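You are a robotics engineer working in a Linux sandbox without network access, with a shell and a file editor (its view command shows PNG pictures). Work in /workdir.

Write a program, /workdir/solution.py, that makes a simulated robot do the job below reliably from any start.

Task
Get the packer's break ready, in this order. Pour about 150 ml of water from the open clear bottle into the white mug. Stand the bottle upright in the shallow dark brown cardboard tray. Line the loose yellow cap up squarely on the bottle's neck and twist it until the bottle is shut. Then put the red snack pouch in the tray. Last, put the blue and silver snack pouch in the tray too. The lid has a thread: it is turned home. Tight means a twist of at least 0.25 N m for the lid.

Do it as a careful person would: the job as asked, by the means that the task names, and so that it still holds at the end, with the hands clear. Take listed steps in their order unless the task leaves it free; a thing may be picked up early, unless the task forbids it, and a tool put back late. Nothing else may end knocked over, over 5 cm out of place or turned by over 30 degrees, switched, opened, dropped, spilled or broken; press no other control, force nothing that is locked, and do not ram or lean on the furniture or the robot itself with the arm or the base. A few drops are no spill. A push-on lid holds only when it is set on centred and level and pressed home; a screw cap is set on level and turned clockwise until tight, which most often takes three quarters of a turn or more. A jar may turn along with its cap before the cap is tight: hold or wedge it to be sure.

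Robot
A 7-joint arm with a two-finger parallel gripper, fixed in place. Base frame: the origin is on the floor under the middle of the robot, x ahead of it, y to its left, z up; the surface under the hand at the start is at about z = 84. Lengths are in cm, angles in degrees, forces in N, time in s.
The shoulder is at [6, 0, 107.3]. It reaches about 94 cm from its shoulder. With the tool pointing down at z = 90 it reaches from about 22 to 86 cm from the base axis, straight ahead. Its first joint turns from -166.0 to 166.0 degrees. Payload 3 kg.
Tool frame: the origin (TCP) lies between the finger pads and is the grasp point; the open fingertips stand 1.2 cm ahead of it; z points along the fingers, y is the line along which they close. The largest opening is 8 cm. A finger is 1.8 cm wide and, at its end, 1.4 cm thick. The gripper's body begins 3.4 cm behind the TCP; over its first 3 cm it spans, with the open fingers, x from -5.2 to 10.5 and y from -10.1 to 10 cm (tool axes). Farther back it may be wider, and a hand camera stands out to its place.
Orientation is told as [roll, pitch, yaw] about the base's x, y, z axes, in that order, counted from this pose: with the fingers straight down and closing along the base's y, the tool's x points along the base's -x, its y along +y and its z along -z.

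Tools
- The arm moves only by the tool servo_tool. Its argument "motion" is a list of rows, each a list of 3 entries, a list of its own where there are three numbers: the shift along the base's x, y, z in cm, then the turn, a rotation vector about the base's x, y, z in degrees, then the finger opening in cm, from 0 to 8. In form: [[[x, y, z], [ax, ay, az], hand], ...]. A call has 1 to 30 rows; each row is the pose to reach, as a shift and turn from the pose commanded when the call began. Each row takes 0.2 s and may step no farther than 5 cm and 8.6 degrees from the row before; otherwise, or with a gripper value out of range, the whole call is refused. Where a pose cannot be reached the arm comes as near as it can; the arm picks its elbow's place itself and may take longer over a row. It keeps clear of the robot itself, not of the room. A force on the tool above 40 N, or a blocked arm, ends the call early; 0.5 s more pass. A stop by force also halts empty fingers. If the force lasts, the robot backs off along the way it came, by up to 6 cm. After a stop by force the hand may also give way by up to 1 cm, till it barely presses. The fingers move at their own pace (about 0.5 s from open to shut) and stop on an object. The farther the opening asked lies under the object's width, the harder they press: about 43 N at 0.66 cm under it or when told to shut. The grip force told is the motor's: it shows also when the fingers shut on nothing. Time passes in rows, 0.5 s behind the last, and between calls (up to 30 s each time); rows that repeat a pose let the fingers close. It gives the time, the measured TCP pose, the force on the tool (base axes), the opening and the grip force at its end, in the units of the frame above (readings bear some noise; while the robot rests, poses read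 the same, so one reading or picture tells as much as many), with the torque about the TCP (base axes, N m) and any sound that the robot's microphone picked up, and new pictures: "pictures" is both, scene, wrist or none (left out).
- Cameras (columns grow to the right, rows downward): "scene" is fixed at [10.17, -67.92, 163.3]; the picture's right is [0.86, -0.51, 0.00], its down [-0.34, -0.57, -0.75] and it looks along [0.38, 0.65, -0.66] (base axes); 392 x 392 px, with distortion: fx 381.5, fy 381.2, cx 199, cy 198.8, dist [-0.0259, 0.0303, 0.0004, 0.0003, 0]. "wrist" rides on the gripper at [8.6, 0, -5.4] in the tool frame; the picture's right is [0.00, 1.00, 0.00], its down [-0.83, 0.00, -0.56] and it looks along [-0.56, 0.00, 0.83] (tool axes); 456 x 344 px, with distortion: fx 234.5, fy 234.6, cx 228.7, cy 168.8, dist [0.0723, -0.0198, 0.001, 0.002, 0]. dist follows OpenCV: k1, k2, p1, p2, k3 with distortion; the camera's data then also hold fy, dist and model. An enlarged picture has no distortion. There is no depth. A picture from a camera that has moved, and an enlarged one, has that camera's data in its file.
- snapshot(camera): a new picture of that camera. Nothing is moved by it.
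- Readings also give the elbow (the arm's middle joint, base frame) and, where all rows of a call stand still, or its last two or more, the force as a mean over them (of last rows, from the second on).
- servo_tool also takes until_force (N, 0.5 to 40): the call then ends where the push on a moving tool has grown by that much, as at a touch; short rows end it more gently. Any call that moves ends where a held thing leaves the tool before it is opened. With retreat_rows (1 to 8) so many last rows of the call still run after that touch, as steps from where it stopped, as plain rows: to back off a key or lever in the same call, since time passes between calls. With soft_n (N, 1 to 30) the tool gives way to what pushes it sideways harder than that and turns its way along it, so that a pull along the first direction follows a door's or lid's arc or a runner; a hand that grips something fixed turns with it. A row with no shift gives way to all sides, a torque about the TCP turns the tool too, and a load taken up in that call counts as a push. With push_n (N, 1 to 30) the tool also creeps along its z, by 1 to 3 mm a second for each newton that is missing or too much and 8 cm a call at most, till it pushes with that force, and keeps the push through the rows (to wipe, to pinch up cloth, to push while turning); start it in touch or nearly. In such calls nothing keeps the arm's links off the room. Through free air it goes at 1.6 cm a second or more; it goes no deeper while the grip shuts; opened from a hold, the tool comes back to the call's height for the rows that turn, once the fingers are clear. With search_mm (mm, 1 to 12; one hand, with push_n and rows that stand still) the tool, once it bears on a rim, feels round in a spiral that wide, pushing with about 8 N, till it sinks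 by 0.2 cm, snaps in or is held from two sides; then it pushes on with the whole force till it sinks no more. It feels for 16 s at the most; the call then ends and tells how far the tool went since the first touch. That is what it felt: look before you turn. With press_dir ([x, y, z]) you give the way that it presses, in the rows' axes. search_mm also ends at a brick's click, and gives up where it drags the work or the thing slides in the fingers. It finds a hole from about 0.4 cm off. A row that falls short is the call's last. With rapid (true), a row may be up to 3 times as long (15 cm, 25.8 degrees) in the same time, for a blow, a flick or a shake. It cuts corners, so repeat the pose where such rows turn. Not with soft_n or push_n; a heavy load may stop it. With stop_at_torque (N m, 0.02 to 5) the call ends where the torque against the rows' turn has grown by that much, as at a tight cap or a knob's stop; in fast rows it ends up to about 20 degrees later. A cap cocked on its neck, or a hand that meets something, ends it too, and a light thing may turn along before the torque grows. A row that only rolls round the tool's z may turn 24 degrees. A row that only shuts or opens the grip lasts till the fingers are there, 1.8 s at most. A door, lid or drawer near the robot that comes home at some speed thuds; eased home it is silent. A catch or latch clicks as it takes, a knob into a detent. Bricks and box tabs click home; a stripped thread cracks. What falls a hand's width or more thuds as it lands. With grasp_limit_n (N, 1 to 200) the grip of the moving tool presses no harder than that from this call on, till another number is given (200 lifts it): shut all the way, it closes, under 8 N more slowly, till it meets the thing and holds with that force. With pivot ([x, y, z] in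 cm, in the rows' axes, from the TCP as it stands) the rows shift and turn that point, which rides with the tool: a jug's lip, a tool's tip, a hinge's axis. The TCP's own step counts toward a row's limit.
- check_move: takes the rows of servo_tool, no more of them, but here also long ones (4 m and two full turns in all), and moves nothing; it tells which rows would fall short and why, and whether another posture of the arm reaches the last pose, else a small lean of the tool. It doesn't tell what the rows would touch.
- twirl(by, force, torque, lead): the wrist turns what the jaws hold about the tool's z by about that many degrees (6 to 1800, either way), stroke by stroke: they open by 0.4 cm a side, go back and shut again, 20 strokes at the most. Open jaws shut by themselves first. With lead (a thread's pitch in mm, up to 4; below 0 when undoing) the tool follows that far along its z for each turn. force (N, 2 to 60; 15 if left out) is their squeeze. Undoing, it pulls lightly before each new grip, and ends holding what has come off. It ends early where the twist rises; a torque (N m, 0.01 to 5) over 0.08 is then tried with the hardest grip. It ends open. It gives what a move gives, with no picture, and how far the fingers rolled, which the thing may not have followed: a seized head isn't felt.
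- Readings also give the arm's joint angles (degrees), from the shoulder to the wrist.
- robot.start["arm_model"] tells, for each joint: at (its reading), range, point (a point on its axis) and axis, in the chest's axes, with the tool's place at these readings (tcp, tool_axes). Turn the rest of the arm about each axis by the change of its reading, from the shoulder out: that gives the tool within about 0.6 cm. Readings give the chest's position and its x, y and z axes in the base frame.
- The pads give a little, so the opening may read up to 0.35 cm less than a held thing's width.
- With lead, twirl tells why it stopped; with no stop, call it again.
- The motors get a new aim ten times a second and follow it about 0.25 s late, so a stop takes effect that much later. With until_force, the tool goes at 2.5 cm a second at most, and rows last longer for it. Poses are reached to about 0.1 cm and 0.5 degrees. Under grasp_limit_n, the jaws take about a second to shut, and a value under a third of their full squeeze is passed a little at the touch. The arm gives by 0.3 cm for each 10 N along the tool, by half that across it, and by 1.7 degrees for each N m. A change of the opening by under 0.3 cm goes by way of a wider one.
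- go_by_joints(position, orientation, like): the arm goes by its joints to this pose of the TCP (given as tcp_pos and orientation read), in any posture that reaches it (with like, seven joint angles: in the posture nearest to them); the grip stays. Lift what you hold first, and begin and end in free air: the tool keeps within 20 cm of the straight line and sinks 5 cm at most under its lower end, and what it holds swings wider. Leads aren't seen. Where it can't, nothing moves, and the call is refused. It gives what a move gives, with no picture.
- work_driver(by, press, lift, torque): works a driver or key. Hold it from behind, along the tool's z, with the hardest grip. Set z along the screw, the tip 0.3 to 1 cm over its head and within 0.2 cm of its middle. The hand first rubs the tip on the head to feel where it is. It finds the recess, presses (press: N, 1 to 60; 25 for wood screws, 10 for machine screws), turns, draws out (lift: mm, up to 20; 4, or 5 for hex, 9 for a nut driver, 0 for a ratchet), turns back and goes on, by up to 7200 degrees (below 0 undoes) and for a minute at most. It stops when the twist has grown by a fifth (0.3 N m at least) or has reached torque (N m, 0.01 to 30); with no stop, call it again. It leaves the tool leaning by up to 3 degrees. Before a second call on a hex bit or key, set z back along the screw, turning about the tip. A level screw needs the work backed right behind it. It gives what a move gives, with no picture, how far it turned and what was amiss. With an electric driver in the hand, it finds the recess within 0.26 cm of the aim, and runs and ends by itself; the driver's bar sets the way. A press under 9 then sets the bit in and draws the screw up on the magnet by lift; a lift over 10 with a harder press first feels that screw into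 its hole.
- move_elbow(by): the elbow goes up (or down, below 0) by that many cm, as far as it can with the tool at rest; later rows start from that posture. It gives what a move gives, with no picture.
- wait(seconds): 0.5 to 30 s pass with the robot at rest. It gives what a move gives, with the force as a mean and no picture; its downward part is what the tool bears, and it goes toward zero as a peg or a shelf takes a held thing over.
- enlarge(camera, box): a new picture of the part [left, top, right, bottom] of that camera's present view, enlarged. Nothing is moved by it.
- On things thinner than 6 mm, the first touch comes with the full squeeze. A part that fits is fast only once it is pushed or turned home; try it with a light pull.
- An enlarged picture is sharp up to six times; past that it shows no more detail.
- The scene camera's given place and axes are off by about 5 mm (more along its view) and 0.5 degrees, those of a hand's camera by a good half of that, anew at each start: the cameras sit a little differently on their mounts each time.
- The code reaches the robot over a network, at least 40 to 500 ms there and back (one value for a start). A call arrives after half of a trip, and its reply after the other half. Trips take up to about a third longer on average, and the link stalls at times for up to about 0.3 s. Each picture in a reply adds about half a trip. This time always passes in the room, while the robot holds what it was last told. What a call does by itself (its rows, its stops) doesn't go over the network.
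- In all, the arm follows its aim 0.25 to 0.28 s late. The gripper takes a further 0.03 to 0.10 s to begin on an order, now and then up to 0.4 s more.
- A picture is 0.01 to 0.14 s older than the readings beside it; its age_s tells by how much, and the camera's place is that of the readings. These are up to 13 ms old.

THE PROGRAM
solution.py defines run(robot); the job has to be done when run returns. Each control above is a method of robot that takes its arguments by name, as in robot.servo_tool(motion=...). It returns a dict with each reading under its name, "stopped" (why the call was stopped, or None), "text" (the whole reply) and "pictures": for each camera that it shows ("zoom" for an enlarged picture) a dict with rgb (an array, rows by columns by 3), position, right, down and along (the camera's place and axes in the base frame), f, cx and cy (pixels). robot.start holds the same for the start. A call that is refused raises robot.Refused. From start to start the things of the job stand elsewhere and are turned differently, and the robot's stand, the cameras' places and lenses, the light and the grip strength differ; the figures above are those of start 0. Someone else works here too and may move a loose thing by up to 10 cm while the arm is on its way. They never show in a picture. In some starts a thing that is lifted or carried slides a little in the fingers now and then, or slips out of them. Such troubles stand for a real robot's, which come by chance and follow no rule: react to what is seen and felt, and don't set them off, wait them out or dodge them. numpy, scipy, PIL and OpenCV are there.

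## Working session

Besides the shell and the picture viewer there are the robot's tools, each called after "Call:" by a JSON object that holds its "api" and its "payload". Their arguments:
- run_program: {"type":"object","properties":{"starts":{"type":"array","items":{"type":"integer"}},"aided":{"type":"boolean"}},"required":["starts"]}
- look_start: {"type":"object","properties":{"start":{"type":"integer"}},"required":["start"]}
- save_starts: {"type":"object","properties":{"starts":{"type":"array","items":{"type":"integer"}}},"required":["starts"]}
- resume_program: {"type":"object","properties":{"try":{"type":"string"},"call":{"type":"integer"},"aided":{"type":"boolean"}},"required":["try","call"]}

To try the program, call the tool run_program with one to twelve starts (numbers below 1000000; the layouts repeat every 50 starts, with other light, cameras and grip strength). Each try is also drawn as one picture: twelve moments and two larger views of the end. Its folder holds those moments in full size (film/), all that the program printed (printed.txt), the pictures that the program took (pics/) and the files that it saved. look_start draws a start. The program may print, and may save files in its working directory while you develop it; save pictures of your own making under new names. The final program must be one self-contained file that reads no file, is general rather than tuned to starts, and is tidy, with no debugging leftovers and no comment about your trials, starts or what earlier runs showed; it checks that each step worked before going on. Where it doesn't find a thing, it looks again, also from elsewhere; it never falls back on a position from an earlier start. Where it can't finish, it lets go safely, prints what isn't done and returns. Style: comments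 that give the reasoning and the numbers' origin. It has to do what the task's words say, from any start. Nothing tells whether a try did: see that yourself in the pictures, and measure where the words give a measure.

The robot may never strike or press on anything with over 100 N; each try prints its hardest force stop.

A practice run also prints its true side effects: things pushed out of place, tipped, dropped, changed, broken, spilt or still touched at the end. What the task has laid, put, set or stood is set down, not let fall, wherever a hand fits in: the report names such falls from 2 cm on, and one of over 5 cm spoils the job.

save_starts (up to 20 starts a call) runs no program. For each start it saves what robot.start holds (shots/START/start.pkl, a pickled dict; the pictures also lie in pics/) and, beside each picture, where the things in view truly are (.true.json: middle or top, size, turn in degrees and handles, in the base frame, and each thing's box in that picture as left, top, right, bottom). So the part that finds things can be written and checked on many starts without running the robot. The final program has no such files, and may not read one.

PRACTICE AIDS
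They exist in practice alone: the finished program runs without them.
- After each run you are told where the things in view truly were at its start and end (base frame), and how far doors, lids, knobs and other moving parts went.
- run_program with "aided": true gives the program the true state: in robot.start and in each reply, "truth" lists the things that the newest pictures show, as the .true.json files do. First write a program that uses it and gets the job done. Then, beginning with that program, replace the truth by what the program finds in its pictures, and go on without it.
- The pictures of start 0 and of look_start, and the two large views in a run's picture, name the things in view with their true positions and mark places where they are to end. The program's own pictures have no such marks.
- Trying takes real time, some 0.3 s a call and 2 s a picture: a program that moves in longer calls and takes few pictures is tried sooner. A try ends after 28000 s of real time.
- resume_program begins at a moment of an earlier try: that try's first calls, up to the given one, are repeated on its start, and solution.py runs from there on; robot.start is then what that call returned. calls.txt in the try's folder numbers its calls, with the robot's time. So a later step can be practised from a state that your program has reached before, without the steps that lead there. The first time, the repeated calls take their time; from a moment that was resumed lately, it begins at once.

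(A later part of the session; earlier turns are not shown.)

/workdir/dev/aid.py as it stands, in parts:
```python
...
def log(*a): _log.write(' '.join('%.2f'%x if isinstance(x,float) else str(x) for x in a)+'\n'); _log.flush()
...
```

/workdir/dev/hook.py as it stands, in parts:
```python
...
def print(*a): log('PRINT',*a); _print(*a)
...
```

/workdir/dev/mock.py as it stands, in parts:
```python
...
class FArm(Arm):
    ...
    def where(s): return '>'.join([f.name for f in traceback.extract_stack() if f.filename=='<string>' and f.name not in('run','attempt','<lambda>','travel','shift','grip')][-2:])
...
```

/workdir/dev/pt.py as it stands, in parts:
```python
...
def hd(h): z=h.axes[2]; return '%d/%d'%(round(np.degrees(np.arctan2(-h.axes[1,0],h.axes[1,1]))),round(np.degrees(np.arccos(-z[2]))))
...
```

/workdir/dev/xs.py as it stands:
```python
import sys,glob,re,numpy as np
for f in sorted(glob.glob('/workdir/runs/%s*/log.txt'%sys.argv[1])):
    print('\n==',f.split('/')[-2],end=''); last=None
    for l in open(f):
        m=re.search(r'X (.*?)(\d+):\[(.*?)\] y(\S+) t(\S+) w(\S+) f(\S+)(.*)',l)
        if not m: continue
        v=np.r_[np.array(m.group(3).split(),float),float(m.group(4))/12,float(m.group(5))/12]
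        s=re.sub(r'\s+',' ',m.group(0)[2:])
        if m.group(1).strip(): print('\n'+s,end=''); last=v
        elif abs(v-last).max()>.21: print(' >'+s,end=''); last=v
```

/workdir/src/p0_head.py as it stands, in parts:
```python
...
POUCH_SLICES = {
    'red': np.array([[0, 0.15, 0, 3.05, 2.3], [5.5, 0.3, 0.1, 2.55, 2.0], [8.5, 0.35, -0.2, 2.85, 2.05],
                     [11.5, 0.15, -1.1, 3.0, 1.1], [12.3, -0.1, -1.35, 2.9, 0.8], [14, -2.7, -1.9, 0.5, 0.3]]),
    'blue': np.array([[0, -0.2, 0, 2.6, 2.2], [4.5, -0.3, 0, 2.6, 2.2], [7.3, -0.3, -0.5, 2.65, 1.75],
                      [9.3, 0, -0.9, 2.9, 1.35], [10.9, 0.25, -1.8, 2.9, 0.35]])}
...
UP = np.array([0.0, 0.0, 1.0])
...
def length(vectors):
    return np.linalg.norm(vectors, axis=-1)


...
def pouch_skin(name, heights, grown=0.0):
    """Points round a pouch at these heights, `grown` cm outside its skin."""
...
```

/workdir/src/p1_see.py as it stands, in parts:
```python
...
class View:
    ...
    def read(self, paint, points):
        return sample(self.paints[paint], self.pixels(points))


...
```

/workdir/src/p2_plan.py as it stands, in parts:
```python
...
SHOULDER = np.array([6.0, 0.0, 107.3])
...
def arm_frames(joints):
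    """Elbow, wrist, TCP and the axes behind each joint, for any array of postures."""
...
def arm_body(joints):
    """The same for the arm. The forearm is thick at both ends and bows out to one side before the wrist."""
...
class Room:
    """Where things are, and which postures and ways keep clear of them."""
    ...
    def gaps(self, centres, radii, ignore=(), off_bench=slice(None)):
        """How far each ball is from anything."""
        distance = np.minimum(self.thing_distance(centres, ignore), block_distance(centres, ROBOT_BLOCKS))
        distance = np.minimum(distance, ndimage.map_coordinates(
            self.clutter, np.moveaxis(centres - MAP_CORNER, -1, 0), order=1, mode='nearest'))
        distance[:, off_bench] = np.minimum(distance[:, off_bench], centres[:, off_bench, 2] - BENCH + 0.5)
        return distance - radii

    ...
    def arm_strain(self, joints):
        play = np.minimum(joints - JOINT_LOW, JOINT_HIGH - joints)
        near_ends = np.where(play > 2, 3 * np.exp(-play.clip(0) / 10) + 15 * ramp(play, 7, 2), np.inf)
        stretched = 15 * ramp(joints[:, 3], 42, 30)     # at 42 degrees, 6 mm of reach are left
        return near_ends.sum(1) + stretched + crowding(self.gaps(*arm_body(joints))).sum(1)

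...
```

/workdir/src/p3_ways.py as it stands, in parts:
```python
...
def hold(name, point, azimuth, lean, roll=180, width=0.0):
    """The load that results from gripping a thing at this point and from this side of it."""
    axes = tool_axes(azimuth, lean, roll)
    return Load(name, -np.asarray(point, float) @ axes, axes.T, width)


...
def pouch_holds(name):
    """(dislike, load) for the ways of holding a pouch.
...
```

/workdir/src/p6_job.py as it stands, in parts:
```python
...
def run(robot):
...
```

```bash
cd /workdir; python3 dev/xs.py 030 | cut -c1-260; cat dev/hook.py dev/aid.py
```

```text
== 030_start127
blue seam blue:90/40 117:[-0.2 0.1 -0.7] y91 t1 w5.40 f23
TROUBLE the blue is not in the fingers 146:[-16.6 11.2 -21.3] y-133 t103 w0.00 f17 [ 67.37 -3.56 107.22]
red seam red:-90/82 178:[ 0.3 0.2 -1. ] y-88 t2 w5.07 f23 > 200:[ 0.7 0.3 -0.9] y-80 t2 w4.96 f19 > 204:[ 0.6 0.2 -0.9] y-75 t2 w4.91 f22
blue thin blue:0/74 323:[ 0.4 -0.2 -0.1] y-178 t1 w4.52 f23 > 347:[ 0.4 -0.3 -0.4] y-178 t7 w4.42 f20 > 356:[ 0.3 -0.3 -1.1] y-177 t8 w4.22 f20
TROUBLE the blue is not in the fingers 365:[ -4.6 10.7 -20.7] y84 t103 w0.00 f18 [ 67.11 -2.89 106.62]
red thin red:0/74 405:[ 0.7 -0. 0.1] y-179 t0 w4.29 f23 > 416:[0.8 0. 0. ] y177 t1 w4.27 f22 > 428:[ 0.7 -0.1 -0.7] y170 t4 w4.02 f21 > 451:[ 0.4 -0.1 -1.2] y171 t4 w3.83 f23 > 462:[ 0.5 -0. -2. ] y179 t8 w3.52 f19 > 473:[ 0.5 -0.1 -1.9] y-179 t8 w3.54 f20
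TROUBLE no clear way to the blue 522:[ 10.6 -7.9 -12.2] y-36 t103 w7.99 f0 [61.05 -0.32 98.07]
TROUBLE the red is not in the fingers 562:[ 0.1 -2.1 -15.4] y100 t0 w0.00 f18 [ 45.34 63.15 106.52]
TROUBLE no clear way to the blue 602:[ 10.6 -7.9 -12.1] y-36 t103 w7.94 f0 [61.06 -0.33 98.04]
red seam red:-90/82 649:[ 0.4 0.2 -1.1] y-88 t2 w5.10 f22
TROUBLE no clear way to the blue 733:[ 10.6 -7.9 -12.3] y-36 t103 w8.00 f0 [61.04 -0.26 98.16]
red top red:90/20 773:[-0.9 -0.1 -4.3] y90 t1 w5.99 f23
TROUBLE the red is not in the fingers 796:[ 21.5 -27.7 -26.1] y96 t91 w0.00 f17 [ 78.64 40.52 112.47]
== 030_start202
blue seam blue:90/40 107:[-0.2 0.1 -0.7] y90 t0 w5.41 f22 > 126:[-0.4 0.1 -0.8] y93 t11 w5.33 f19
red seam red:90/40 193:[-0.5 -0.2 -0.9] y91 t2 w5.07 f22 > 208:[-0.4 -0.2 -1.1] y98 t2 w4.92 f19
blue thin blue:0/74 260:[ 0.2 -0.1 0.1] y-179 t0 w4.58 f21 > 270:[ 0.1 -0.2 -0.1] y177 t4 w4.51 f20 > 293:[ 0. -0.3 -0.2] y176 t8 w4.45 f18
red thin red:165/74 356:[ 0.2 -0.1 0.5] y14 t0 w4.40 f21 > 364:[ 0.2 -0.3 0.2] y16 t3 w4.35 f20 > 380:[ 0.2 -0.2 0.1] y19 t4 w4.32 f19
blue top blue:90/0 437:[-0.8 0. -2.4] y89 t1 w5.96 f22
TROUBLE the red is not in the fingers 496:[ 0.2 2.5 -15. ] y-83 t0 w0.03 f17 [ 53.52 60.7 106.06]
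blue seam blue:90/40 532:[-0.4 0. -1.2] y86 t6 w5.38 f21 > 551:[-0.7 -0. -1.2] y81 t5 w5.20 f18
TROUBLE the hand met something short of the red 619:[ 0.3 0.3 -2.5] y-90 t0 w7.98 f0 [51.97 59.3 93.55]
blue top blue:90/0 656:[-0.7 0.1 -2.5] y90 t0 w5.95 f23
red top red:90/0 711:[-1. -0.1 -3.9] y90 t1 w5.94 f22
== 030_start204
blue seam blue:-90/82 111:[ 0.4 -0.1 -0.7] y-90 t0 w5.34 f25 > 115:[ 0.3 -0. -0.8] y-88 t4 w5.31 f24 > 137:[ 0.3 -0.1 -0.8] y-85 t5 w5.28 f24
red seam red:90/40 194:[-0.3 -0.1 -1. ] y94 t3 w5.03 f26
red thin red:180/74 280:[ 0. -0. 0.3] y0 t0 w4.36 f25 > 298:[ 0.1 0.2 -0.2] y-9 t5 w4.12 f24 > 301:[ 0.1 0.2 -0.8] y-12 t4 w3.97 f20
blue top blue:-90/38 348:[ 0.6 -0.1 -2.7] y-90 t0 w5.99 f25 > 372:[ 0.7 -0.2 -2.8] y-93 t2 w5.93 f24
red top red:-90/0 418:[ 0.9 0.2 -4.2] y-90 t1 w5.94 f26 > 435:[ 0.9 0.5 -4.4] y-91 t6 w5.81 f21
blue seam blue:-90/82 484:[ 0.3 -0.1 -0.7] y-89 t1 w5.38 f25 > 488:[ 0.3 -0.1 -0.8] y-88 t4 w5.32 f25
TROUBLE the red is not in the fingers 564:[-11.2 -3.8 -17.8] y100 t93 w0.00 f18 [ 37.58 65.64 104.07]
blue top blue:90/0 599:[-0.8 0.1 -2.5] y90 t0 w5.97 f25
TROUBLE the red is not in the fingers 731:[ -7.3 12. -20.8] y-174 t91 w0.02 f18 [ 38.18 65.78 107.17]
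== 030_start205
blue seam blue:-90/82 102:[ 0.3 -0. -0.6] y-90 t0 w5.31 f43 > 112:[ 0.3 -0.1 -0.7] y-87 t6 w5.30 f42 > 140:[ 0.1 -0.1 -0.7] y-83 t7 w5.25 f40
red seam red:90/55 188:[-0.3 -0.1 -1.1] y91 t4 w5.07 f43 > 200:[-0.3 -0.2 -1. ] y97 t3 w4.98 f38
TROUBLE the hand met something short of the blue 247:[ 7.5 -0.1 -15. ] y-29 t0 w7.95 f0 [ 33.61 20.74 104.46]
red thin red:180/74 294:[ 0.2 -0. 0.3] y0 t0 w4.34 f44
blue top blue:-90/55 356:[ 0.6 -0.1 -2.5] y-90 t0 w5.93 f42
red top red:-90/40 416:[ 1. 0.3 -3.9] y-89 t3 w5.80 f42 > 420:[ 1.2 0.5 -3.9] y-89 t6 w5.75 f39
TROUBLE the red is not in the fingers 440:[ 6.7 3.2 -24.6] y25 t91 w0.00 f32 [ 59.45 65.4 110.98]
blue seam blue:-90/82 467:[ 0.2 -0.1 -0.8] y-88 t2 w5.34 f43
TROUBLE no clear way to the red 541:[ 13. -2.4 -11.6] y169 t91 w7.99 f0 [55.62 45.07 98.04]
TROUBLE the blue is not in the fingers 575:[ -7.2 -5. -17.5] y-41 t90 w0.00 f33 [ 36.61 27.14 104. ]
TROUBLE no clear way to the red 601:[ 14.2 -3.1 -11.6] y138 t91 w7.99 f0 [62.5 44.24 97.97]
== 030_start217
blue seam blue:90/40 98:[-0.2 0. -0.7] y90 t1 w5.34 f39 > 115:[-0.6 0.1 -0.8] y85 t3 w5.26 f35
red seam red:90/40 166:[-0.3 -0.2 -1.1] y90 t2 w5.05 f39 > 170:[-0.2 -0.2 -1.1] y93 t3 w5.04 f38 > 176:[-0.1 -0.3 -1. ] y96 t2 w4.98 f36
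blue thin blue:-30/74 231:[ 0.3 -0.1 0. ] y-149 t1 w4.62 f39 > 246:[ 0.2 -0.1 -0.3] y-152 t2 w4.51 f35 > 252:[ 0.2 -0.1 -0.6] y-155 t3 w4.36 f38 > 257:[ 0.3 -0.1 -0.8] y-158 t3 w4.28 f34 > 263:[ 0.2 -0.2 -1.1] y-161 t4 w4.16 f38
blue top blue:-90/0 331:[ 0.6 -0.1 -2.4] y-89 t1 w5.94 f40
TROUBLE the red is not in the fingers 402:[ -3.6 9.1 -20.7] y-140 t91 w0.00 f29 [ 36.22 53.05 107.08]
blue seam blue:90/40 430:[-0.3 0.1 -0.7] y90 t1 w5.36 f39 > 459:[-0.3 0.1 -0.7] y89 t5 w5.31 f38
TROUBLE no clear way to the red 498:[ 11.2 -2.6 -11.5] y-147 t91 w8.02 f0 [46.13 37.91 97.9 ]
blue top blue:90/20 536:[-0.6 0. -2.4] y88 t0 w5.91 f39 > 557:[-0.7 0.2 -2.5] y89 t3 w5.93 f37
TROUBLE no clear way to the red 614:[ 11.2 -2.4 -11.6] y-147 t91 w7.99 f0 [46.16 38.05 98.02]
import traceback,sys
_print=print
def print(*a): log('PRINT',*a); _print(*a)
SHOTS=[]; JOB=[]; DEPTH=[0]
def _fmt(x):
    if isinstance(x,Plan): return 'Plan(%.1f %s q%s)'%(x.cost,_fmt(x.details),x.joints.round().astype(int))
    if isinstance(x,Load): return '%s:%d/%d'%(x.name,round(np.degrees(np.arctan2(-x.axes[1,0],x.axes[1,1]))),round(np.degrees(np.arccos(np.clip(-x.axes[2,2],-1,1)))))
    if isinstance(x,tuple): return '('+','.join(map(_fmt,x))+')'
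    if isinstance(x,dict): return '{'+','.join('%s:%s'%(k,_fmt(v)) for k,v in x.items())+'}'
    if isinstance(x,list): return '[%d]'%len(x)
    if isinstance(x,float): return '%.2f'%x
    if callable(x): return 'f'
    return str(x)
def terr(n,p):
    if p is None or n not in TR: return ''
    e=p-tplace(n); m=180 if n=='tray' else 360
    return 'ERR %.2f %.2f %d'%(e[0],e[1],0 if n in('cap','bottle') else (e[3]+m/2)%m-m/2)+(' tilt%d'%TR[n]['tilt'] if TR[n]['tilt'] else '')
def tstr(n): return '%s%s y%d t%d'%(n,TR[n]['centre'],TR[n]['yaw'],TR[n]['tilt']) if n in TR else ''
def wrap(cls,name):
    f=getattr(cls,name)
    def g(s,*a,**k):
        t=time.process_time(); DEPTH[0]+=1
        if isinstance(s,Worker) and not JOB: JOB.append(s)
        try: r=f(s,*a,**k)
        finally: DEPTH[0]-=1
        j=JOB[0]; x=''
        if name in('inspect','still_there'): x=str(j.room.places[a[0]])+' '+terr(a[0],j.room.places[a[0]])
        if name=='survey': x='seat %s\n'%j.seat+'\n'.join('     %s %s %s'%(n,p,terr(n,p)) for n,p in j.room.places.items())
        if name in('take','check_hold','set_down') and j.load: x='w%.2f sq%.0f foot%s %s'%(j.arm.width,j.arm.squeeze,j.load_foot(),tstr(j.load.name))
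        log('%5.0f%s%s%s -> %s %s'%(j.arm.reply['clock'],' '*(1+DEPTH[0]),name,_fmt(a),_fmt(r),x),'cpu%.0f'%(time.process_time()-t) if time.process_time()-t>3 else '')
        return r
    setattr(cls,name,g)
for n in 'survey inspect still_there scene_place go let_go put_aside check_hold take set_down'.split(): wrap(Worker,n)
for n in 'corner_costs pour_water stand_bottle seat_cap tighten screw_cap stow make_room'.split(): wrap(Job,n)
wrap(Arm,'weigh'); wrap(Arm,'mean_twist')
_fit=fit; BEST=[0]
def fit(*a,**k):
    r=_fit(*a,**k); BEST[0]=max(BEST[0],r[1])
    if sys._getframe(1).f_code.co_name=='still_there': _log.write('<%.2f #%d>'%(r[1],len(SHOTS)-1))
    return r
_locate=locate
def locate(views,name,*a,**k):
    BEST[0]=0; r=_locate(views,name,*a,**k); _log.write('<%s %.2f #%d>'%(name[:3],BEST[0],len(SHOTS)-1)); return r
_asv=Worker.as_view
def as_view(s,p,*a,**k):
    SHOTS.append(dict(pic=p,width=s.arm.width,load=s.load and tuple(s.load),T={n:dict(v) for n,v in TR.items()},places={n:p.copy() for n,p in s.room.places.items()})); return _asv(s,p,*a,**k)
Worker.as_view=as_view
def snapshot(s): r=s.robot.snapshot(camera='wrist'); truth(r); return r['pictures']['wrist']
Worker.snapshot=snapshot
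_move=Arm.move
def move(s,way,*a,**k):
    f0=s.force; r=_move(s,way,*a,**k)
    if 'stop_at_torque' in k: log('   TURN','F',f0.round(),s.force.round(),'T',s.reply['torque'],'w',s.width,tstr('bottle'),tstr('cap'),'rel %d'%((TR['bottle']['yaw']-TR['cap']['yaw'])%360) if 'cap' in TR else '',(s.stopped or '')[:34])
    elif not r and 'as much as was asked' not in s.stopped: log('   STOP',s.reply['clock'],s.tcp,s.stopped)
    elif r and length(s.tcp-way[-1][0])>1.5: log('   SHORT',s.reply['clock'],s.tcp,way[-1][0],s.joints)
    return r
Arm.move=move
_tp=Arm.take_posture
def take_posture(s,q,h=2):
    try: r=_tp(s,q,h)
    except Exception as e: log('   REFUSED',h,s.joints,q); raise
    _log.write('~' if h==2 else 'HALF')
    if not r or abs(s.joints-q).max()>6: log('   POSTURE',s.reply['clock'],q.round(),s.joints.round(),s.stopped)
    return r
Arm.take_posture=take_posture
_note2=Arm.note
def note2(s,r):
    for k in r:
        if 'sound' in k or 'heard' in k: log('   SOUND',r['clock'],k,r[k])
    return _note2(s,r)
Arm.note=note2
_run=run
def run(robot):
    try: _run(robot)
    except Exception: log(traceback.format_exc()); _print("CRASH")
    finally:
        j=JOB[0]; pickle.dump(dict(shots=SHOTS,grey=j.grey,seat=j.seat,H=(j.room.clutter<0.3).sum(2),places=j.room.places),open('shots.pkl','wb'))
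import pickle,time
np.set_printoptions(precision=2,suppress=True,linewidth=200)
_log=open('log.txt','w')
def log(*a): _log.write(' '.join('%.2f'%x if isinstance(x,float) else str(x) for x in a)+'\n'); _log.flush()
NM={'water bottle':'bottle','mug':'mug','card tray':'tray','lid':'cap'}
TR={}; OTHER={}
def truth(rep):
    for x in rep.get('truth') or []:
        n=('red' if max(x['size'])>13 else 'blue') if x['name']=='snack pouch' else NM.get(x['name'])
        if n: TR[n]=x
        elif 'now' in x:
            if abs(OTHER.setdefault(x['name'],x['now'])-x['now'])>.15: log('   NUDGED',rep['clock'],x['name'],x['now']); OTHER[x['name']]=x['now']
def tplace(n):
    v=TR[n]; p=np.array([*v['centre'][:2],84,v['yaw'],0])
    if n=='mug': p[:3]-=1.9*heading(p[3])
    return p
_note=Arm.note
def note(s,r): truth(r); s.reply=r; return _note(s,r)
Arm.note=note
```

```bash
cd /workdir; grep -n -B12 "short of the blue 247" runs/030_start205/log.txt | cut -c1-220; echo; grep -n -B8 "short of the red 619" runs/030_start202/log.txt | cut -c1-220; cat dev/pt.py dev/tp.py; cat dev/mock.py
```

```text
47-X    207:[-0.3 -0.2 -0.9] y96 t3 w4.98 f38
48-~  210  go([18]) -> Plan(1.0 90.00 q[ 72  45 -23  65 -41  48 -99])  
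49-  219  set_down(19.47) -> 83.84 w4.93 sq38 foot[58.39 65.22 83.84] red[58.3, 65.4, 91.2] y97 t3 
50-  223 put_aside(f) -> None  
51-~  229  go([294]) -> Plan(0.1 None q[ 46  12 -20 106  24 109  23])  
52-<blu 0.69 #20>  230 inspect(blue) -> True [36.83 27.35 84.   38.24  0.  ] ERR -0.07 -0.15 3 cpu5
53-~~   POSTURE 241.40 [ 75. -70. -57. 163. 159.  -7. -32.] [ 75. -70. -54. 164. 153.  -6. -24.] None
54-  242  go([3]) -> Plan(14.1 (blue:-150/74,0) q[ 75 -70 -57 163 159  -7 -32])  
55-   SHORT 244.40 [ 33.62  20.74 104.45] [ 34.01  21.65 101.5 ] [ 76.9 -67.1 -59.2 165.9 148.5  -1.  -23.5]
56-   SHORT 245.20 [ 33.62  20.74 104.45] [35.43 24.7  96.5 ] [ 76.9 -67.1 -59.1 165.9 148.6  -1.  -23.5]
57-   SHORT 246.00 [ 33.61  20.74 104.46] [36.24 26.44 92.5 ] [ 76.9 -67.1 -59.1 165.9 148.6  -1.  -23.5]
58-   SHORT 246.70 [ 33.61  20.74 104.46] [36.44 26.87 89.5 ] [ 76.9 -67.1 -59.1 165.9 148.6  -1.  -23.5]
59:X TROUBLE the hand met something short of the blue 247:[  7.5  -0.1 -15. ] y-29 t0 w7.95 f0 [ 33.61  20.74 104.46]

139-X    571:[-0.7  0.  -1.2] y81 t5 w5.20 f18
140-~  575  go([221]) -> Plan(0.3 -60.00 q[ -4  24   6  84 -21 108 -27])  
141-  584  set_down(19.52) -> 84.70 w5.20 sq17 foot[61.48 -6.32 84.7 ] blue[61.6, -5.9, 89.7] y-69 t5 
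142-  588 put_aside(f) -> None  
143-~~  595  go([183]) -> Plan(0.1 None q[ 78  22 -23 108 -63  27 -84])  
144-<red 0.61 #30>  597 inspect(red) -> False [51.2  59.24 84.   51.86  0.  ] ERR -0.30 -0.06 5 cpu5
145-~   POSTURE 605.30 [110.  -0. -65. 100. -11. 129. -13.] [ 98.  -0. -54. 101. -11. 129. -13.] None
146-~  611  go([2]) -> Plan(42.9 (red:-90/82,0) q[ 56  66 -61  56 128 125  74])  
147:X TROUBLE the hand met something short of the red 619:[ 0.3  0.3 -2.5] y-90 t0 w7.98 f0 [51.97 59.3  93.55]
import sys,time,pickle
exec(''.join(open('/workdir/src/'+f).read() for f in ('p0_head.py','p1_see.py','p2_plan.py','p3_ways.py')))
np.set_printoptions(precision=1,suppress=True,linewidth=170)
L=pickle.load(open('/workdir/dev/lay.pkl','rb')); BM=np.load('/workdir/dev/benchmap.npy')
def room_of(s):
    r=Room(); r.places={k:np.r_[v,0] for k,v in L[s].items()}; c=r.places['cap']
    P=BM@turn(2,c[3]+90).T; I=np.round(P[:,:2]+c[:2]-MAP_CORNER[:2]).astype(int); ok=((I>=0)&(I<MAP_SIZE[:2])).all(1)
    H=np.zeros(MAP_SIZE[:2]); np.maximum.at(H,tuple(I[ok].T),P[ok,2]); H=ndimage.median_filter(H,3)
    r.clutter=ndimage.distance_transform_edt(~(np.arange(MAP_SIZE[2])<H[...,None]))+.2
    return r
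def f(P): return '%5.1f'%P[0].cost if P else ' NONE'


def hd(h): z=h.axes[2]; return '%d/%d'%(round(np.degrees(np.arctan2(-h.axes[1,0],h.axes[1,1]))),round(np.degrees(np.arccos(-z[2]))))
if __name__=='__main__':
  for s in map(int,sys.argv[1:]) if sys.argv[1:] else range(40):
    r=room_of(s); P=r.places; o=[]; t0=time.time(); BH=BOTTLE_HOLDS[0][1]; r=r.supposing(bottle=None)
    S=Stowage(r.supposing(cap=None),['red','blue']); o.append('%d,%d %.0fs'%(len(S.tables[0]),len(S.tables[1]),time.time()-t0))
    for c in [(1,1),(1,-1),(-1,1),(-1,-1)]:
        A=r.plans(stand_options(BH,P['tray'],{c:0}),load=BH)
        r2=r.supposing(bottle=corner_place(P['tray'],c,0),cap=None)
        B=r2.plans(screw_options(CAP_HOLD,r2.places['bottle']),ignore=['bottle'])
        t='[%4.1f'%(A[0].cost+B[0].cost) if A and B else '[--'
        if A and B:
            C=S.choices(r2)
            t+=' %4.1f %s %s'%(C[0][0],hd(C[0][1]),((C[0][2][:3]-P['tray'][:3])@turn(2,P['tray'][3]))[:2].round().astype(int)*c) if C else ' NO'
        o.append(t+']')
    print('%2d'%s,' '.join(o),'%.0fs'%(time.time()-t0),flush=True)
from sh import *
def top(r,k=4,c=None,n=60):
    c=c if c is not None else r.places['tray'][:2]*.7
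    xs=c[0]+np.arange(n,-n,-1/k); ys=c[1]+np.arange(n,-n,-1/k)
    G=np.stack(np.meshgrid(xs,ys,indexing='ij'),-1); H=(r.clutter<0.3).sum(2)
    h=ndimage.map_coordinates(H,np.moveaxis(G-MAP_CORNER[:2],-1,0),order=0); o=cv2.applyColorMap((h*5).clip(0,255).astype(np.uint8),cv2.COLORMAP_TURBO); o[h==0]=30
    for m,col in dict(bottle=(255,255,0),mug=(255,255,255),tray=(60,100,160),cap=(0,255,255),red=(0,0,255),blue=(255,100,0)).items():
        if m in r.places:
            P=r.places[m]; o[block_distance((np.dstack([G,np.full(G.shape[:2],85)])-P[:3])@turn(2,P[3]),BLOCKS[m])<.1]=col
            if m in('red','blue'): o[block_distance((np.dstack([G,np.full(G.shape[:2],95)])-P[:3])@turn(2,P[3]),BLOCKS[m])<-.3]=255
    o[abs(length(G-[6,0])-80)<.15]=90; o[length(G-[6,0])<9]=150
    return o
def hd(h): z=h.axes[2]; return '%d/%d'%(round(np.degrees(np.arctan2(-h.axes[1,0],h.axes[1,1]))),round(np.degrees(np.arccos(-z[2]))))
# offline stand-in: runs the Job logic on kinematics only and reports the tightest gaps. python3 mock.py seed layouts..
import sys,time,glob,traceback,os
os.environ['OMP_NUM_THREADS']=os.environ['OPENBLAS_NUM_THREADS']='1'
src=open('/workdir/dev/pt.py').read().replace("'p3_ways.py')","'p3_ways.py','p4_arm.py','p5_skills.py','p6_job.py')").split("if __name__")[0]; exec(src)
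class FR:
    class Refused(Exception): pass
class FArm(Arm):
    def __init__(s,robot):
        s.opening=s.width=8.; s.squeeze=30; s.stopped=None; s.force=np.zeros(3); s.w=4.1; s.setq(np.array([75,10,0,80,0,45,-135.]))
    def setq(s,q): s.joints=q; _,_,s.tcp,f=arm_frames(q); s.axes=f[6]
    def where(s): return '>'.join([f.name for f in traceback.extract_stack() if f.filename=='<string>' and f.name not in('run','attempt','<lambda>','travel','shift','grip')][-2:])
    def audit(s,Q):
        j=J[0]; _,_,t,f=arm_frames(Q); T=j.true; load=j.tload if j.load else None
        c,rad=hand_body(t,f[6],load); c2,r2=arm_body(Q); n=len(HAND_BALLS); C=np.hstack([c,c2]); R=np.r_[rad,r2]
        G={k:block_distance((C-p[:3])@axes_of(p),BLOCKS[k])-R for k,p in T.places.items()}
        for k in G:
            top=T.places['bottle' if k=='cap' and 'bottle' in G and T.places['cap'][2]>100 else k]
            near=block_distance((t-top[:3])@axes_of(top),BLOCKS['bottle' if k=='cap' and T.places['cap'][2]>100 else k])<(3.5 if load and load.name=='cap' else 1.5)
            G[k][near]=9
        if load and load.name=='bottle' and t[-1,2]<98: G['tray'][:,n:len(rad)]+=.6
        G['clutter']=ndimage.map_coordinates(T.clutter,np.moveaxis(C-MAP_CORNER,-1,0),order=1,mode='nearest')-R
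        G['robot']=block_distance(C,ROBOT_BLOCKS)-R+.5; G['bench']=C[...,2]-84-R+.5; G['bench'][:,:4]=9; G['bench'][:,n:len(rad)]=9
        G['joint']=np.minimum(Q-JOINT_LOW,JOINT_HIGH-Q)/8
        for k,g in G.items():
            if g.min()<(.7 if k in('clutter','mug') else .1):
                key=s.where()+':'+k
                if g.min()<j.tight.get(key,(9,))[0]: j.tight[key]=(g.min(),g.min(0).argmin())
    def move(s,way,step=4,swing=7,rest=0,**o):
        j=J[0]; Q=[s.joints]; s.stopped=None
        for t,a in way:
            t0,a0=s.tcp,s.axes; r=turn_between(a0,a); n=int(max(length(t-t0)/(.2 if 'until_force' in o else 1.5),length(r)/6))+1
            for k in np.arange(1,n+1)/n:
                q,m=nudged(s.joints[None],(t0+k*(t-t0))[None],(turn_by(k*r)@a0)[None])
                if m[0]>.3: j.tight[s.where()+':MISS'+(str(s.joints.round()) if m[0]>8 else '')]=(m[0],0); continue
                s.setq(q[0]); Q.append(q[0])
                if 'until_force' in o and (j.load and j.load_foot()[2]<84.4 or s.tcp[2]<85.55): s.stopped='touch'; break
        s.audit(np.array(Q)); return not s.stopped
    def grip(s,opening,**o):
        j=J[0]; s.width=opening or (j.load.width if j.load else 3.1)
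        if not opening and j.load and j.load.name in j.true.places:
            del j.true.places[j.load.name]; j.load=j.tload=j.load._replace(foot=j.load.foot+rng.normal(0,.1,3))
        if opening:
            j.true.places.update(j.after); j.after.clear()
            for k,p in j.room.places.items():
                if k not in j.true.places: j.true.places[k]=p+place_at(rng.normal(0,.15,3)*[1,1,0],rng.normal(0,4))*(k!='cap')
        return True
    def take_posture(s,q):
        s.audit(np.linspace(s.joints,q,int(abs(q-s.joints).max()/2)+2)); s.setq(q); J[0].hops+=1; return True
    def weigh(s,t): s.w-=.3*(t<25); return s.w
    def mean_twist(s): return 0
Arm=FArm; J=[]
class FJob(Job):
    def __init__(s,r): super().__init__(r); J[:]=[s]; s.true=TRUE; s.room.clutter=TRUE.clutter; s.tight={}; s.ev=[]; s.hops=0
    def seen(s,n): return s.true.places[n]+place_at(rng.normal(0,.15 if n in('red','blue','tray') else .06,3)*[1,1,0],rng.normal(0,4 if n in POUCH_SLICES else .5))
    def survey(s,names):
        for n in names: s.note_place(n,s.seen(n),[])
    def look(s): return None
    def still_there(s,n): return True
    def scene_place(s,n): return None
    def check_hold(s,x): pass
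    def press(s,f): pass
    def set_down(s,d,step):
        if s.load.name!='cap' or d>5: return Worker.set_down(s,d,step)
        s.arm.shift((105.65-.6*(d<3)-s.load_foot()[2])*UP); return s.load_foot()[2]
    def turn_cap(s,*a,**k): RJ.turn_cap(s,*a,**k); return 'swing' in k
    def go(s,P):
        p=Worker.go(s,P); w=sys._getframe(1).f_code.co_name
        if w!='inspect' or not p or p.cost>6: s.ev.append(w[:4]+(' %.0f'%p.cost if p else ' NONE%d'%len(P)))
        if w=='make_room' and p:
            for k in('cap','bottle'): s.after[k]=s.true.places.pop(k)+place_at(p.details)
        return p
    after={}
    def confirm_in_tray(s,n): s.true.places.update(s.after); s.after.clear(); RJ.confirm_in_tray(s,n)
RJ=Job; Job=FJob
def locate(v,n,*a): return J[0].seen(n)
_p=print
def print(*a): J[0].ev.append('!'+' '.join(map(str,a))[:44]) if 'ready' not in a[0] else None
if __name__=='__main__':
  seed=int(sys.argv[1])
  for n in map(int,sys.argv[2:]):
    rng=np.random.default_rng(seed*100+n); TRUE=room_of(n); t0=time.time(); mv=''
    if seed>=10:
        for _ in range(200):
            k=rng.choice(list(TRUE.places)); p=TRUE.places[k]+place_at(rng.uniform(4,10)*heading(rng.uniform(0,360)),rng.uniform(-20,20)); P=placed(circle(1,5)*([10.5,7,1] if k=='tray' else [4,4,1]),p)
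            if TRUE.gaps(P[None],0,[k]).min()>4 and length(p[:2]-[6,0])<90 and length(p[:2]-[6,0])>30: TRUE.places[k]=p; mv=k; break
        for k in POUCH_SLICES: TRUE.places[k][3]=rng.uniform(0,360)
    try: run(FR)
    except Exception: traceback.print_exc()
    j=J[0]; _p('%2d'%n,mv,' '.join(j.ev).replace('take ','t').replace('go_o ','').replace('scre ','').replace('stow ','s')[:230],'h%d %.0fs'%(j.hops,time.time()-t0),*['[%s %.1f#%d]'%(k,*v) for k,v in j.tight.items()],flush=True)
```

```bash
cd /workdir; python3 - <<'E'
import glob,re
for f in sorted(glob.glob('runs/0[23]*/log.txt')):
    L=open(f).read().split('\n')
    for i,l in enumerate(L):
        m=re.search(r'Plan\((\S+) (.*) q\[(.*?)\]',l)
        if m:
            q=list(map(int,m.group(3).split()))
            if q[3]>148: print(f[5:17],m.group(1),m.group(2),q,'SHORT' in ''.join(L[i:i+4]))
print()
import subprocess
print(subprocess.run("grep -c SHORT runs/0[23]*/log.txt | grep -v ':0'",shell=True,capture_output=True,text=True).stdout)
E
```

```text
021_start7/l 17.0 (blue:-90/38,0) [-65, 65, 128, 152, -84, 85, -87] False
023_start127 0.6 None [91, -15, -13, 154, -80, 47, -55] False
023_start136 20.1 150.00 [49, -12, -7, 151, 74, 99, 39] False
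025_start205 2.0 (0,-1) [-72, 40, 110, 150, -145, 77, -55] False
025_start205 10.7 (blue:-90/38,0) [39, -46, -18, 161, 28, 48, 102] False
025_start205 10.4 (blue:-90/38,0) [48, -43, -21, 159, 26, 46, 102] False
025_start211 1.4 None [100, -6, -35, 154, -112, 81, -29] False
025_start214 0.8 None [74, -9, -4, 152, -119, 71, -31] True
025_start217 1.0 None [78, -37, -77, 153, 70, 59, 41] True
027_start17/ 2.7 (blue:0/72,0) [96, -43, -44, 164, -97, 97, -50] False
029_start205 6.4 (blue:-90/82,0) [5, -21, -2, 157, 78, 89, 43] False
029_start217 8.7 (blue:-30/72,0) [106, -45, -56, 159, -98, 109, -47] False
029_start217 8.1 (blue:-30/72,0) [92, -40, -46, 162, -98, 96, -49] False
029_start217 8.8 (red:150/72,0) [121, -23, -41, 151, -111, 61, -52] False
029_start217 1.1 None [80, -17, 0, 157, -77, 45, -55] False
030_start205 6.3 (blue:-90/82,0) [50, -42, -46, 166, 70, 56, 50] False
030_start205 14.1 (blue:-150/74,0) [75, -70, -57, 163, 159, -7, -32] True
030_start217 8.1 (blue:-30/74,0) [91, -41, -44, 163, -98, 97, -50] False
030_start217 1.3 -180.00 [75, -38, -47, 161, -113, 79, -54] False

runs/023_start119/log.txt:1
runs/025_start202/log.txt:2
runs/025_start204/log.txt:2
runs/025_start205/log.txt:2
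runs/025_start211/log.txt:2
runs/025_start214/log.txt:2
runs/025_start217/log.txt:2
runs/030_start205/log.txt:4
```

```bash
cd /workdir; grep -B2 SHORT runs/023_start119/log.txt runs/025_start214/log.txt runs/025_start202/log.txt | cut -c1-200; cd dev; python3 - <<'E'
exec(open('pt.py').read().split("if __name__")[0])
for q in ([76.9,-67.1,-59.2,165.9,148.5,-1.,-23.5],[75,-70,-54,164,153,-6,-24],[50, -42, -46, 166, 70, 56, 50],[96, -43, -44, 164, -97, 97, -50],[75, -38, -47, 161, -113, 79, -54],[39, -46, -18, 161, 28, 48, 102]):
    q=np.array([q],float); e,w,t,f=arm_frames(q); r=Room()
    print(e,w,t,length(w-SHOULDER), r.gaps(*arm_body(q)), r.arm_strain(q))
E
```

```text
runs/023_start119/log.txt-<0.87 #46><0.66 #46>  434   still_there(red) -> True [ 65.36  67.75  84.   252.47   0.  ] ERR -0.94 -0.15 15 
runs/023_start119/log.txt-PRINT Trouble: the red is not in the fingers
runs/023_start119/log.txt:   SHORT 443.80 [ 64.3   67.72 110.29] [ 64.44  67.89 112.98] [  63.7   66.7  -28.6   28.7  -21.7   55.  -115.2]
--
runs/025_start214/log.txt-     blue [ 65.94  -0.2   84.   325.29   0.  ] ERR -0.16 -0.10 -1 cpu38
runs/025_start214/log.txt-INJ {'tray', 'bottle'}
runs/025_start214/log.txt:   SHORT-INJECT bottle [-4.41  2.62  0.   -7.18  0.  ]
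--
runs/025_start214/log.txt-<tra 0.97 #27>  225  inspect(tray) -> False [ 52.6   68.64  84.   143.18   0.  ] ERR -0.10 -0.06 0 
runs/025_start214/log.txt-<tra 0.92 #27>  225  scene_place(tray) -> [ 52.37  69.7   84.   -37.51   0.  ]  
runs/025_start214/log.txt:   SHORT-INJECT tray [-5.02  3.69  0.   11.1   0.  ]
--
runs/025_start202/log.txt-<red 0.77 #46>  472  inspect(red) -> False [ 52.65  61.01  84.   102.8    0.  ] ERR -0.05 -0.09 1 
runs/025_start202/log.txt-  472  make_room(<<run_path>.Stowage object at 0x7f33263bbb10>) -> None  
runs/025_start202/log.txt:   SHORT-INJECT red [1.41 2.94 0.   6.29 0.  ]
--
runs/025_start202/log.txt-<blu 0.62 #85>  700  inspect(blue) -> False [ 61.52  -6.47  84.   291.69   0.  ] ERR -0.08 -0.07 1 cpu5
runs/025_start202/log.txt-  700  make_room(<<run_path>.Stowage object at 0x7f3325835220>) -> None  
runs/025_start202/log.txt:   SHORT-INJECT blue [ 0.39 -3.    0.   -8.29  0.  ]
[[  6.7 -28.4 123.5]] [[ 29.3   3.2 118. ]] [[ 33.7  20.7 104.5]] [25.9] [[13.6  3.8  8.3 14.3 12.3  8.8 13. ]] [2.3]
[[  5.2 -28.8 122.7]] [[ 29.    2.4 121. ]] [[ 33.5  19.9 107.7]] [26.9] [[13.6  3.9  9.2 14.5 12.6  9.5 13.4]] [2.5]
[[ -0.3 -16.7 134.6]] [[ 30.1   0.2 116.5]] [[ 36.7  19.9 107.9]] [25.8] [[14.5  4.9  8.2 15.6 14.   9.8 14.5]] [1.4]
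[[ 13.5 -16.5 134.5]] [[ 22.8  18.  118.2]] [[ 41.6  14.9 106.3]] [26.9] [[14.4  4.9 11.5  5.4  3.3 10.6 15. ]] [1.2]
[[  7.9 -16.1 135.7]] [[ 30.5  10.6 117.7]] [[ 50.    7.3 107.1]] [28.6] [[14.8  5.4 13.2  8.   5.3 11.4 15.7]] [0.9]
[[ -5.8 -12.9 134.9]] [[ 27.3   5.9 125.4]] [[ 36.8  19.6 110.2]] [28.6] [[11.2  5.  10.8 15.7 15.6 14.1 10.1]] [1.4]
```

```bash
cd /workdir/dev; cat sub.py; python3 - <<'E'
exec(open('pt.py').read().split("if __name__")[0])
for name,h in(('red',8.2),('blue',6.2)):
    slices = POUCH_SLICES[name]; top = slices[-1, 0]
    skin = pouch_skin(name, np.linspace(0, top, 15))
    x, y, wide, thick = (np.interp(h, slices[:, 0], column) for column in slices.T[1:]); print(name,x,y,wide)
    for s in(-90,90):
        o=[]
        for lean in (20,26,33,40,48,55,64,72,82,90):
            load = hold(name, [x, y, h], s,lean)
            r=[]
            for sweep in (skin,np.concatenate([skin - drop * UP for drop in np.arange(0, 8, 0.5)])):
                across, _, along = (load.foot + sweep @ load.axes.T).T
                hand = np.where(abs(across) < 2.5, -2.95, -3.6 - 0.5 * across.clip(0, 2.5))
                r.append((along - hand)[(across > -6) & (across < 12)].min())
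            o.append('%d:%.1f/%.1f'%(lean,*r))
        print(s,*o)
    print([(hd(l),round(d,1)) for d,l in pouch_holds(name) if d<1])
E
```

```text
def sub(f,a,b):
    import glob
    f=glob.glob('/workdir/src/%s*'%f)[0] if '/' not in f else f
    s=open(f).read(); assert s.count(a)==1,(f,s.count(a),a); open(f,'w').write(s.replace(a,b))
def between(f,a,z,b):
    import glob
    f=glob.glob('/workdir/src/%s*'%f)[0] if '/' not in f else f
    s=open(f).read(); assert s.count(a)==1,(f,s.count(a),a); i=s.index(a); j=s.index(z,i+1); open(f,'w').write(s[:i]+b+s[j:])
red 0.345 -0.16999999999999996 2.82
-90 20:-1.3/-1.3 26:-0.4/-0.4 33:-0.1/-0.1 40:0.5/0.5 48:0.7/0.7 55:1.0/1.0 64:1.1/1.1 72:1.1/1.1 82:1.0/1.0 90:0.8/0.8
90 20:-3.2/-3.2 26:-3.1/-3.1 33:-3.0/-3.0 40:-2.8/-2.8 48:-1.7/-1.8 55:-0.8/-1.2 64:-0.1/-0.3 72:0.2/0.2 82:0.6/0.6 90:0.9/0.9
[('-90/0', 0.0), ('-90/20', 0.2), ('-90/38', 0.4), ('-90/55', 0.6), ('-90/72', 0.7), ('90/0', 0.0), ('90/20', 0.2), ('90/38', 0.4), ('90/55', 0.6), ('90/72', 0.7)]
blue -0.3 -0.3035714285714286 2.630357142857143
-90 20:-0.7/-0.7 26:-0.5/-0.5 33:-0.2/-0.2 40:0.1/0.1 48:0.3/0.3 55:0.6/0.6 64:1.0/1.0 72:1.1/1.1 82:0.8/0.8 90:0.5/0.5
90 20:-2.1/-2.1 26:-2.1/-2.1 33:-2.0/-2.0 40:-1.8/-1.8 48:-1.6/-1.6 55:-0.8/-1.0 64:-0.1/-0.2 72:0.2/0.2 82:0.7/0.7 90:1.0/1.0
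[('-90/0', 0.0), ('-90/20', 0.2), ('-90/38', 0.4), ('-90/55', 0.6), ('-90/72', 0.7), ('90/0', 0.0), ('90/20', 0.2), ('90/38', 0.4), ('90/55', 0.6), ('90/72', 0.7)]
```

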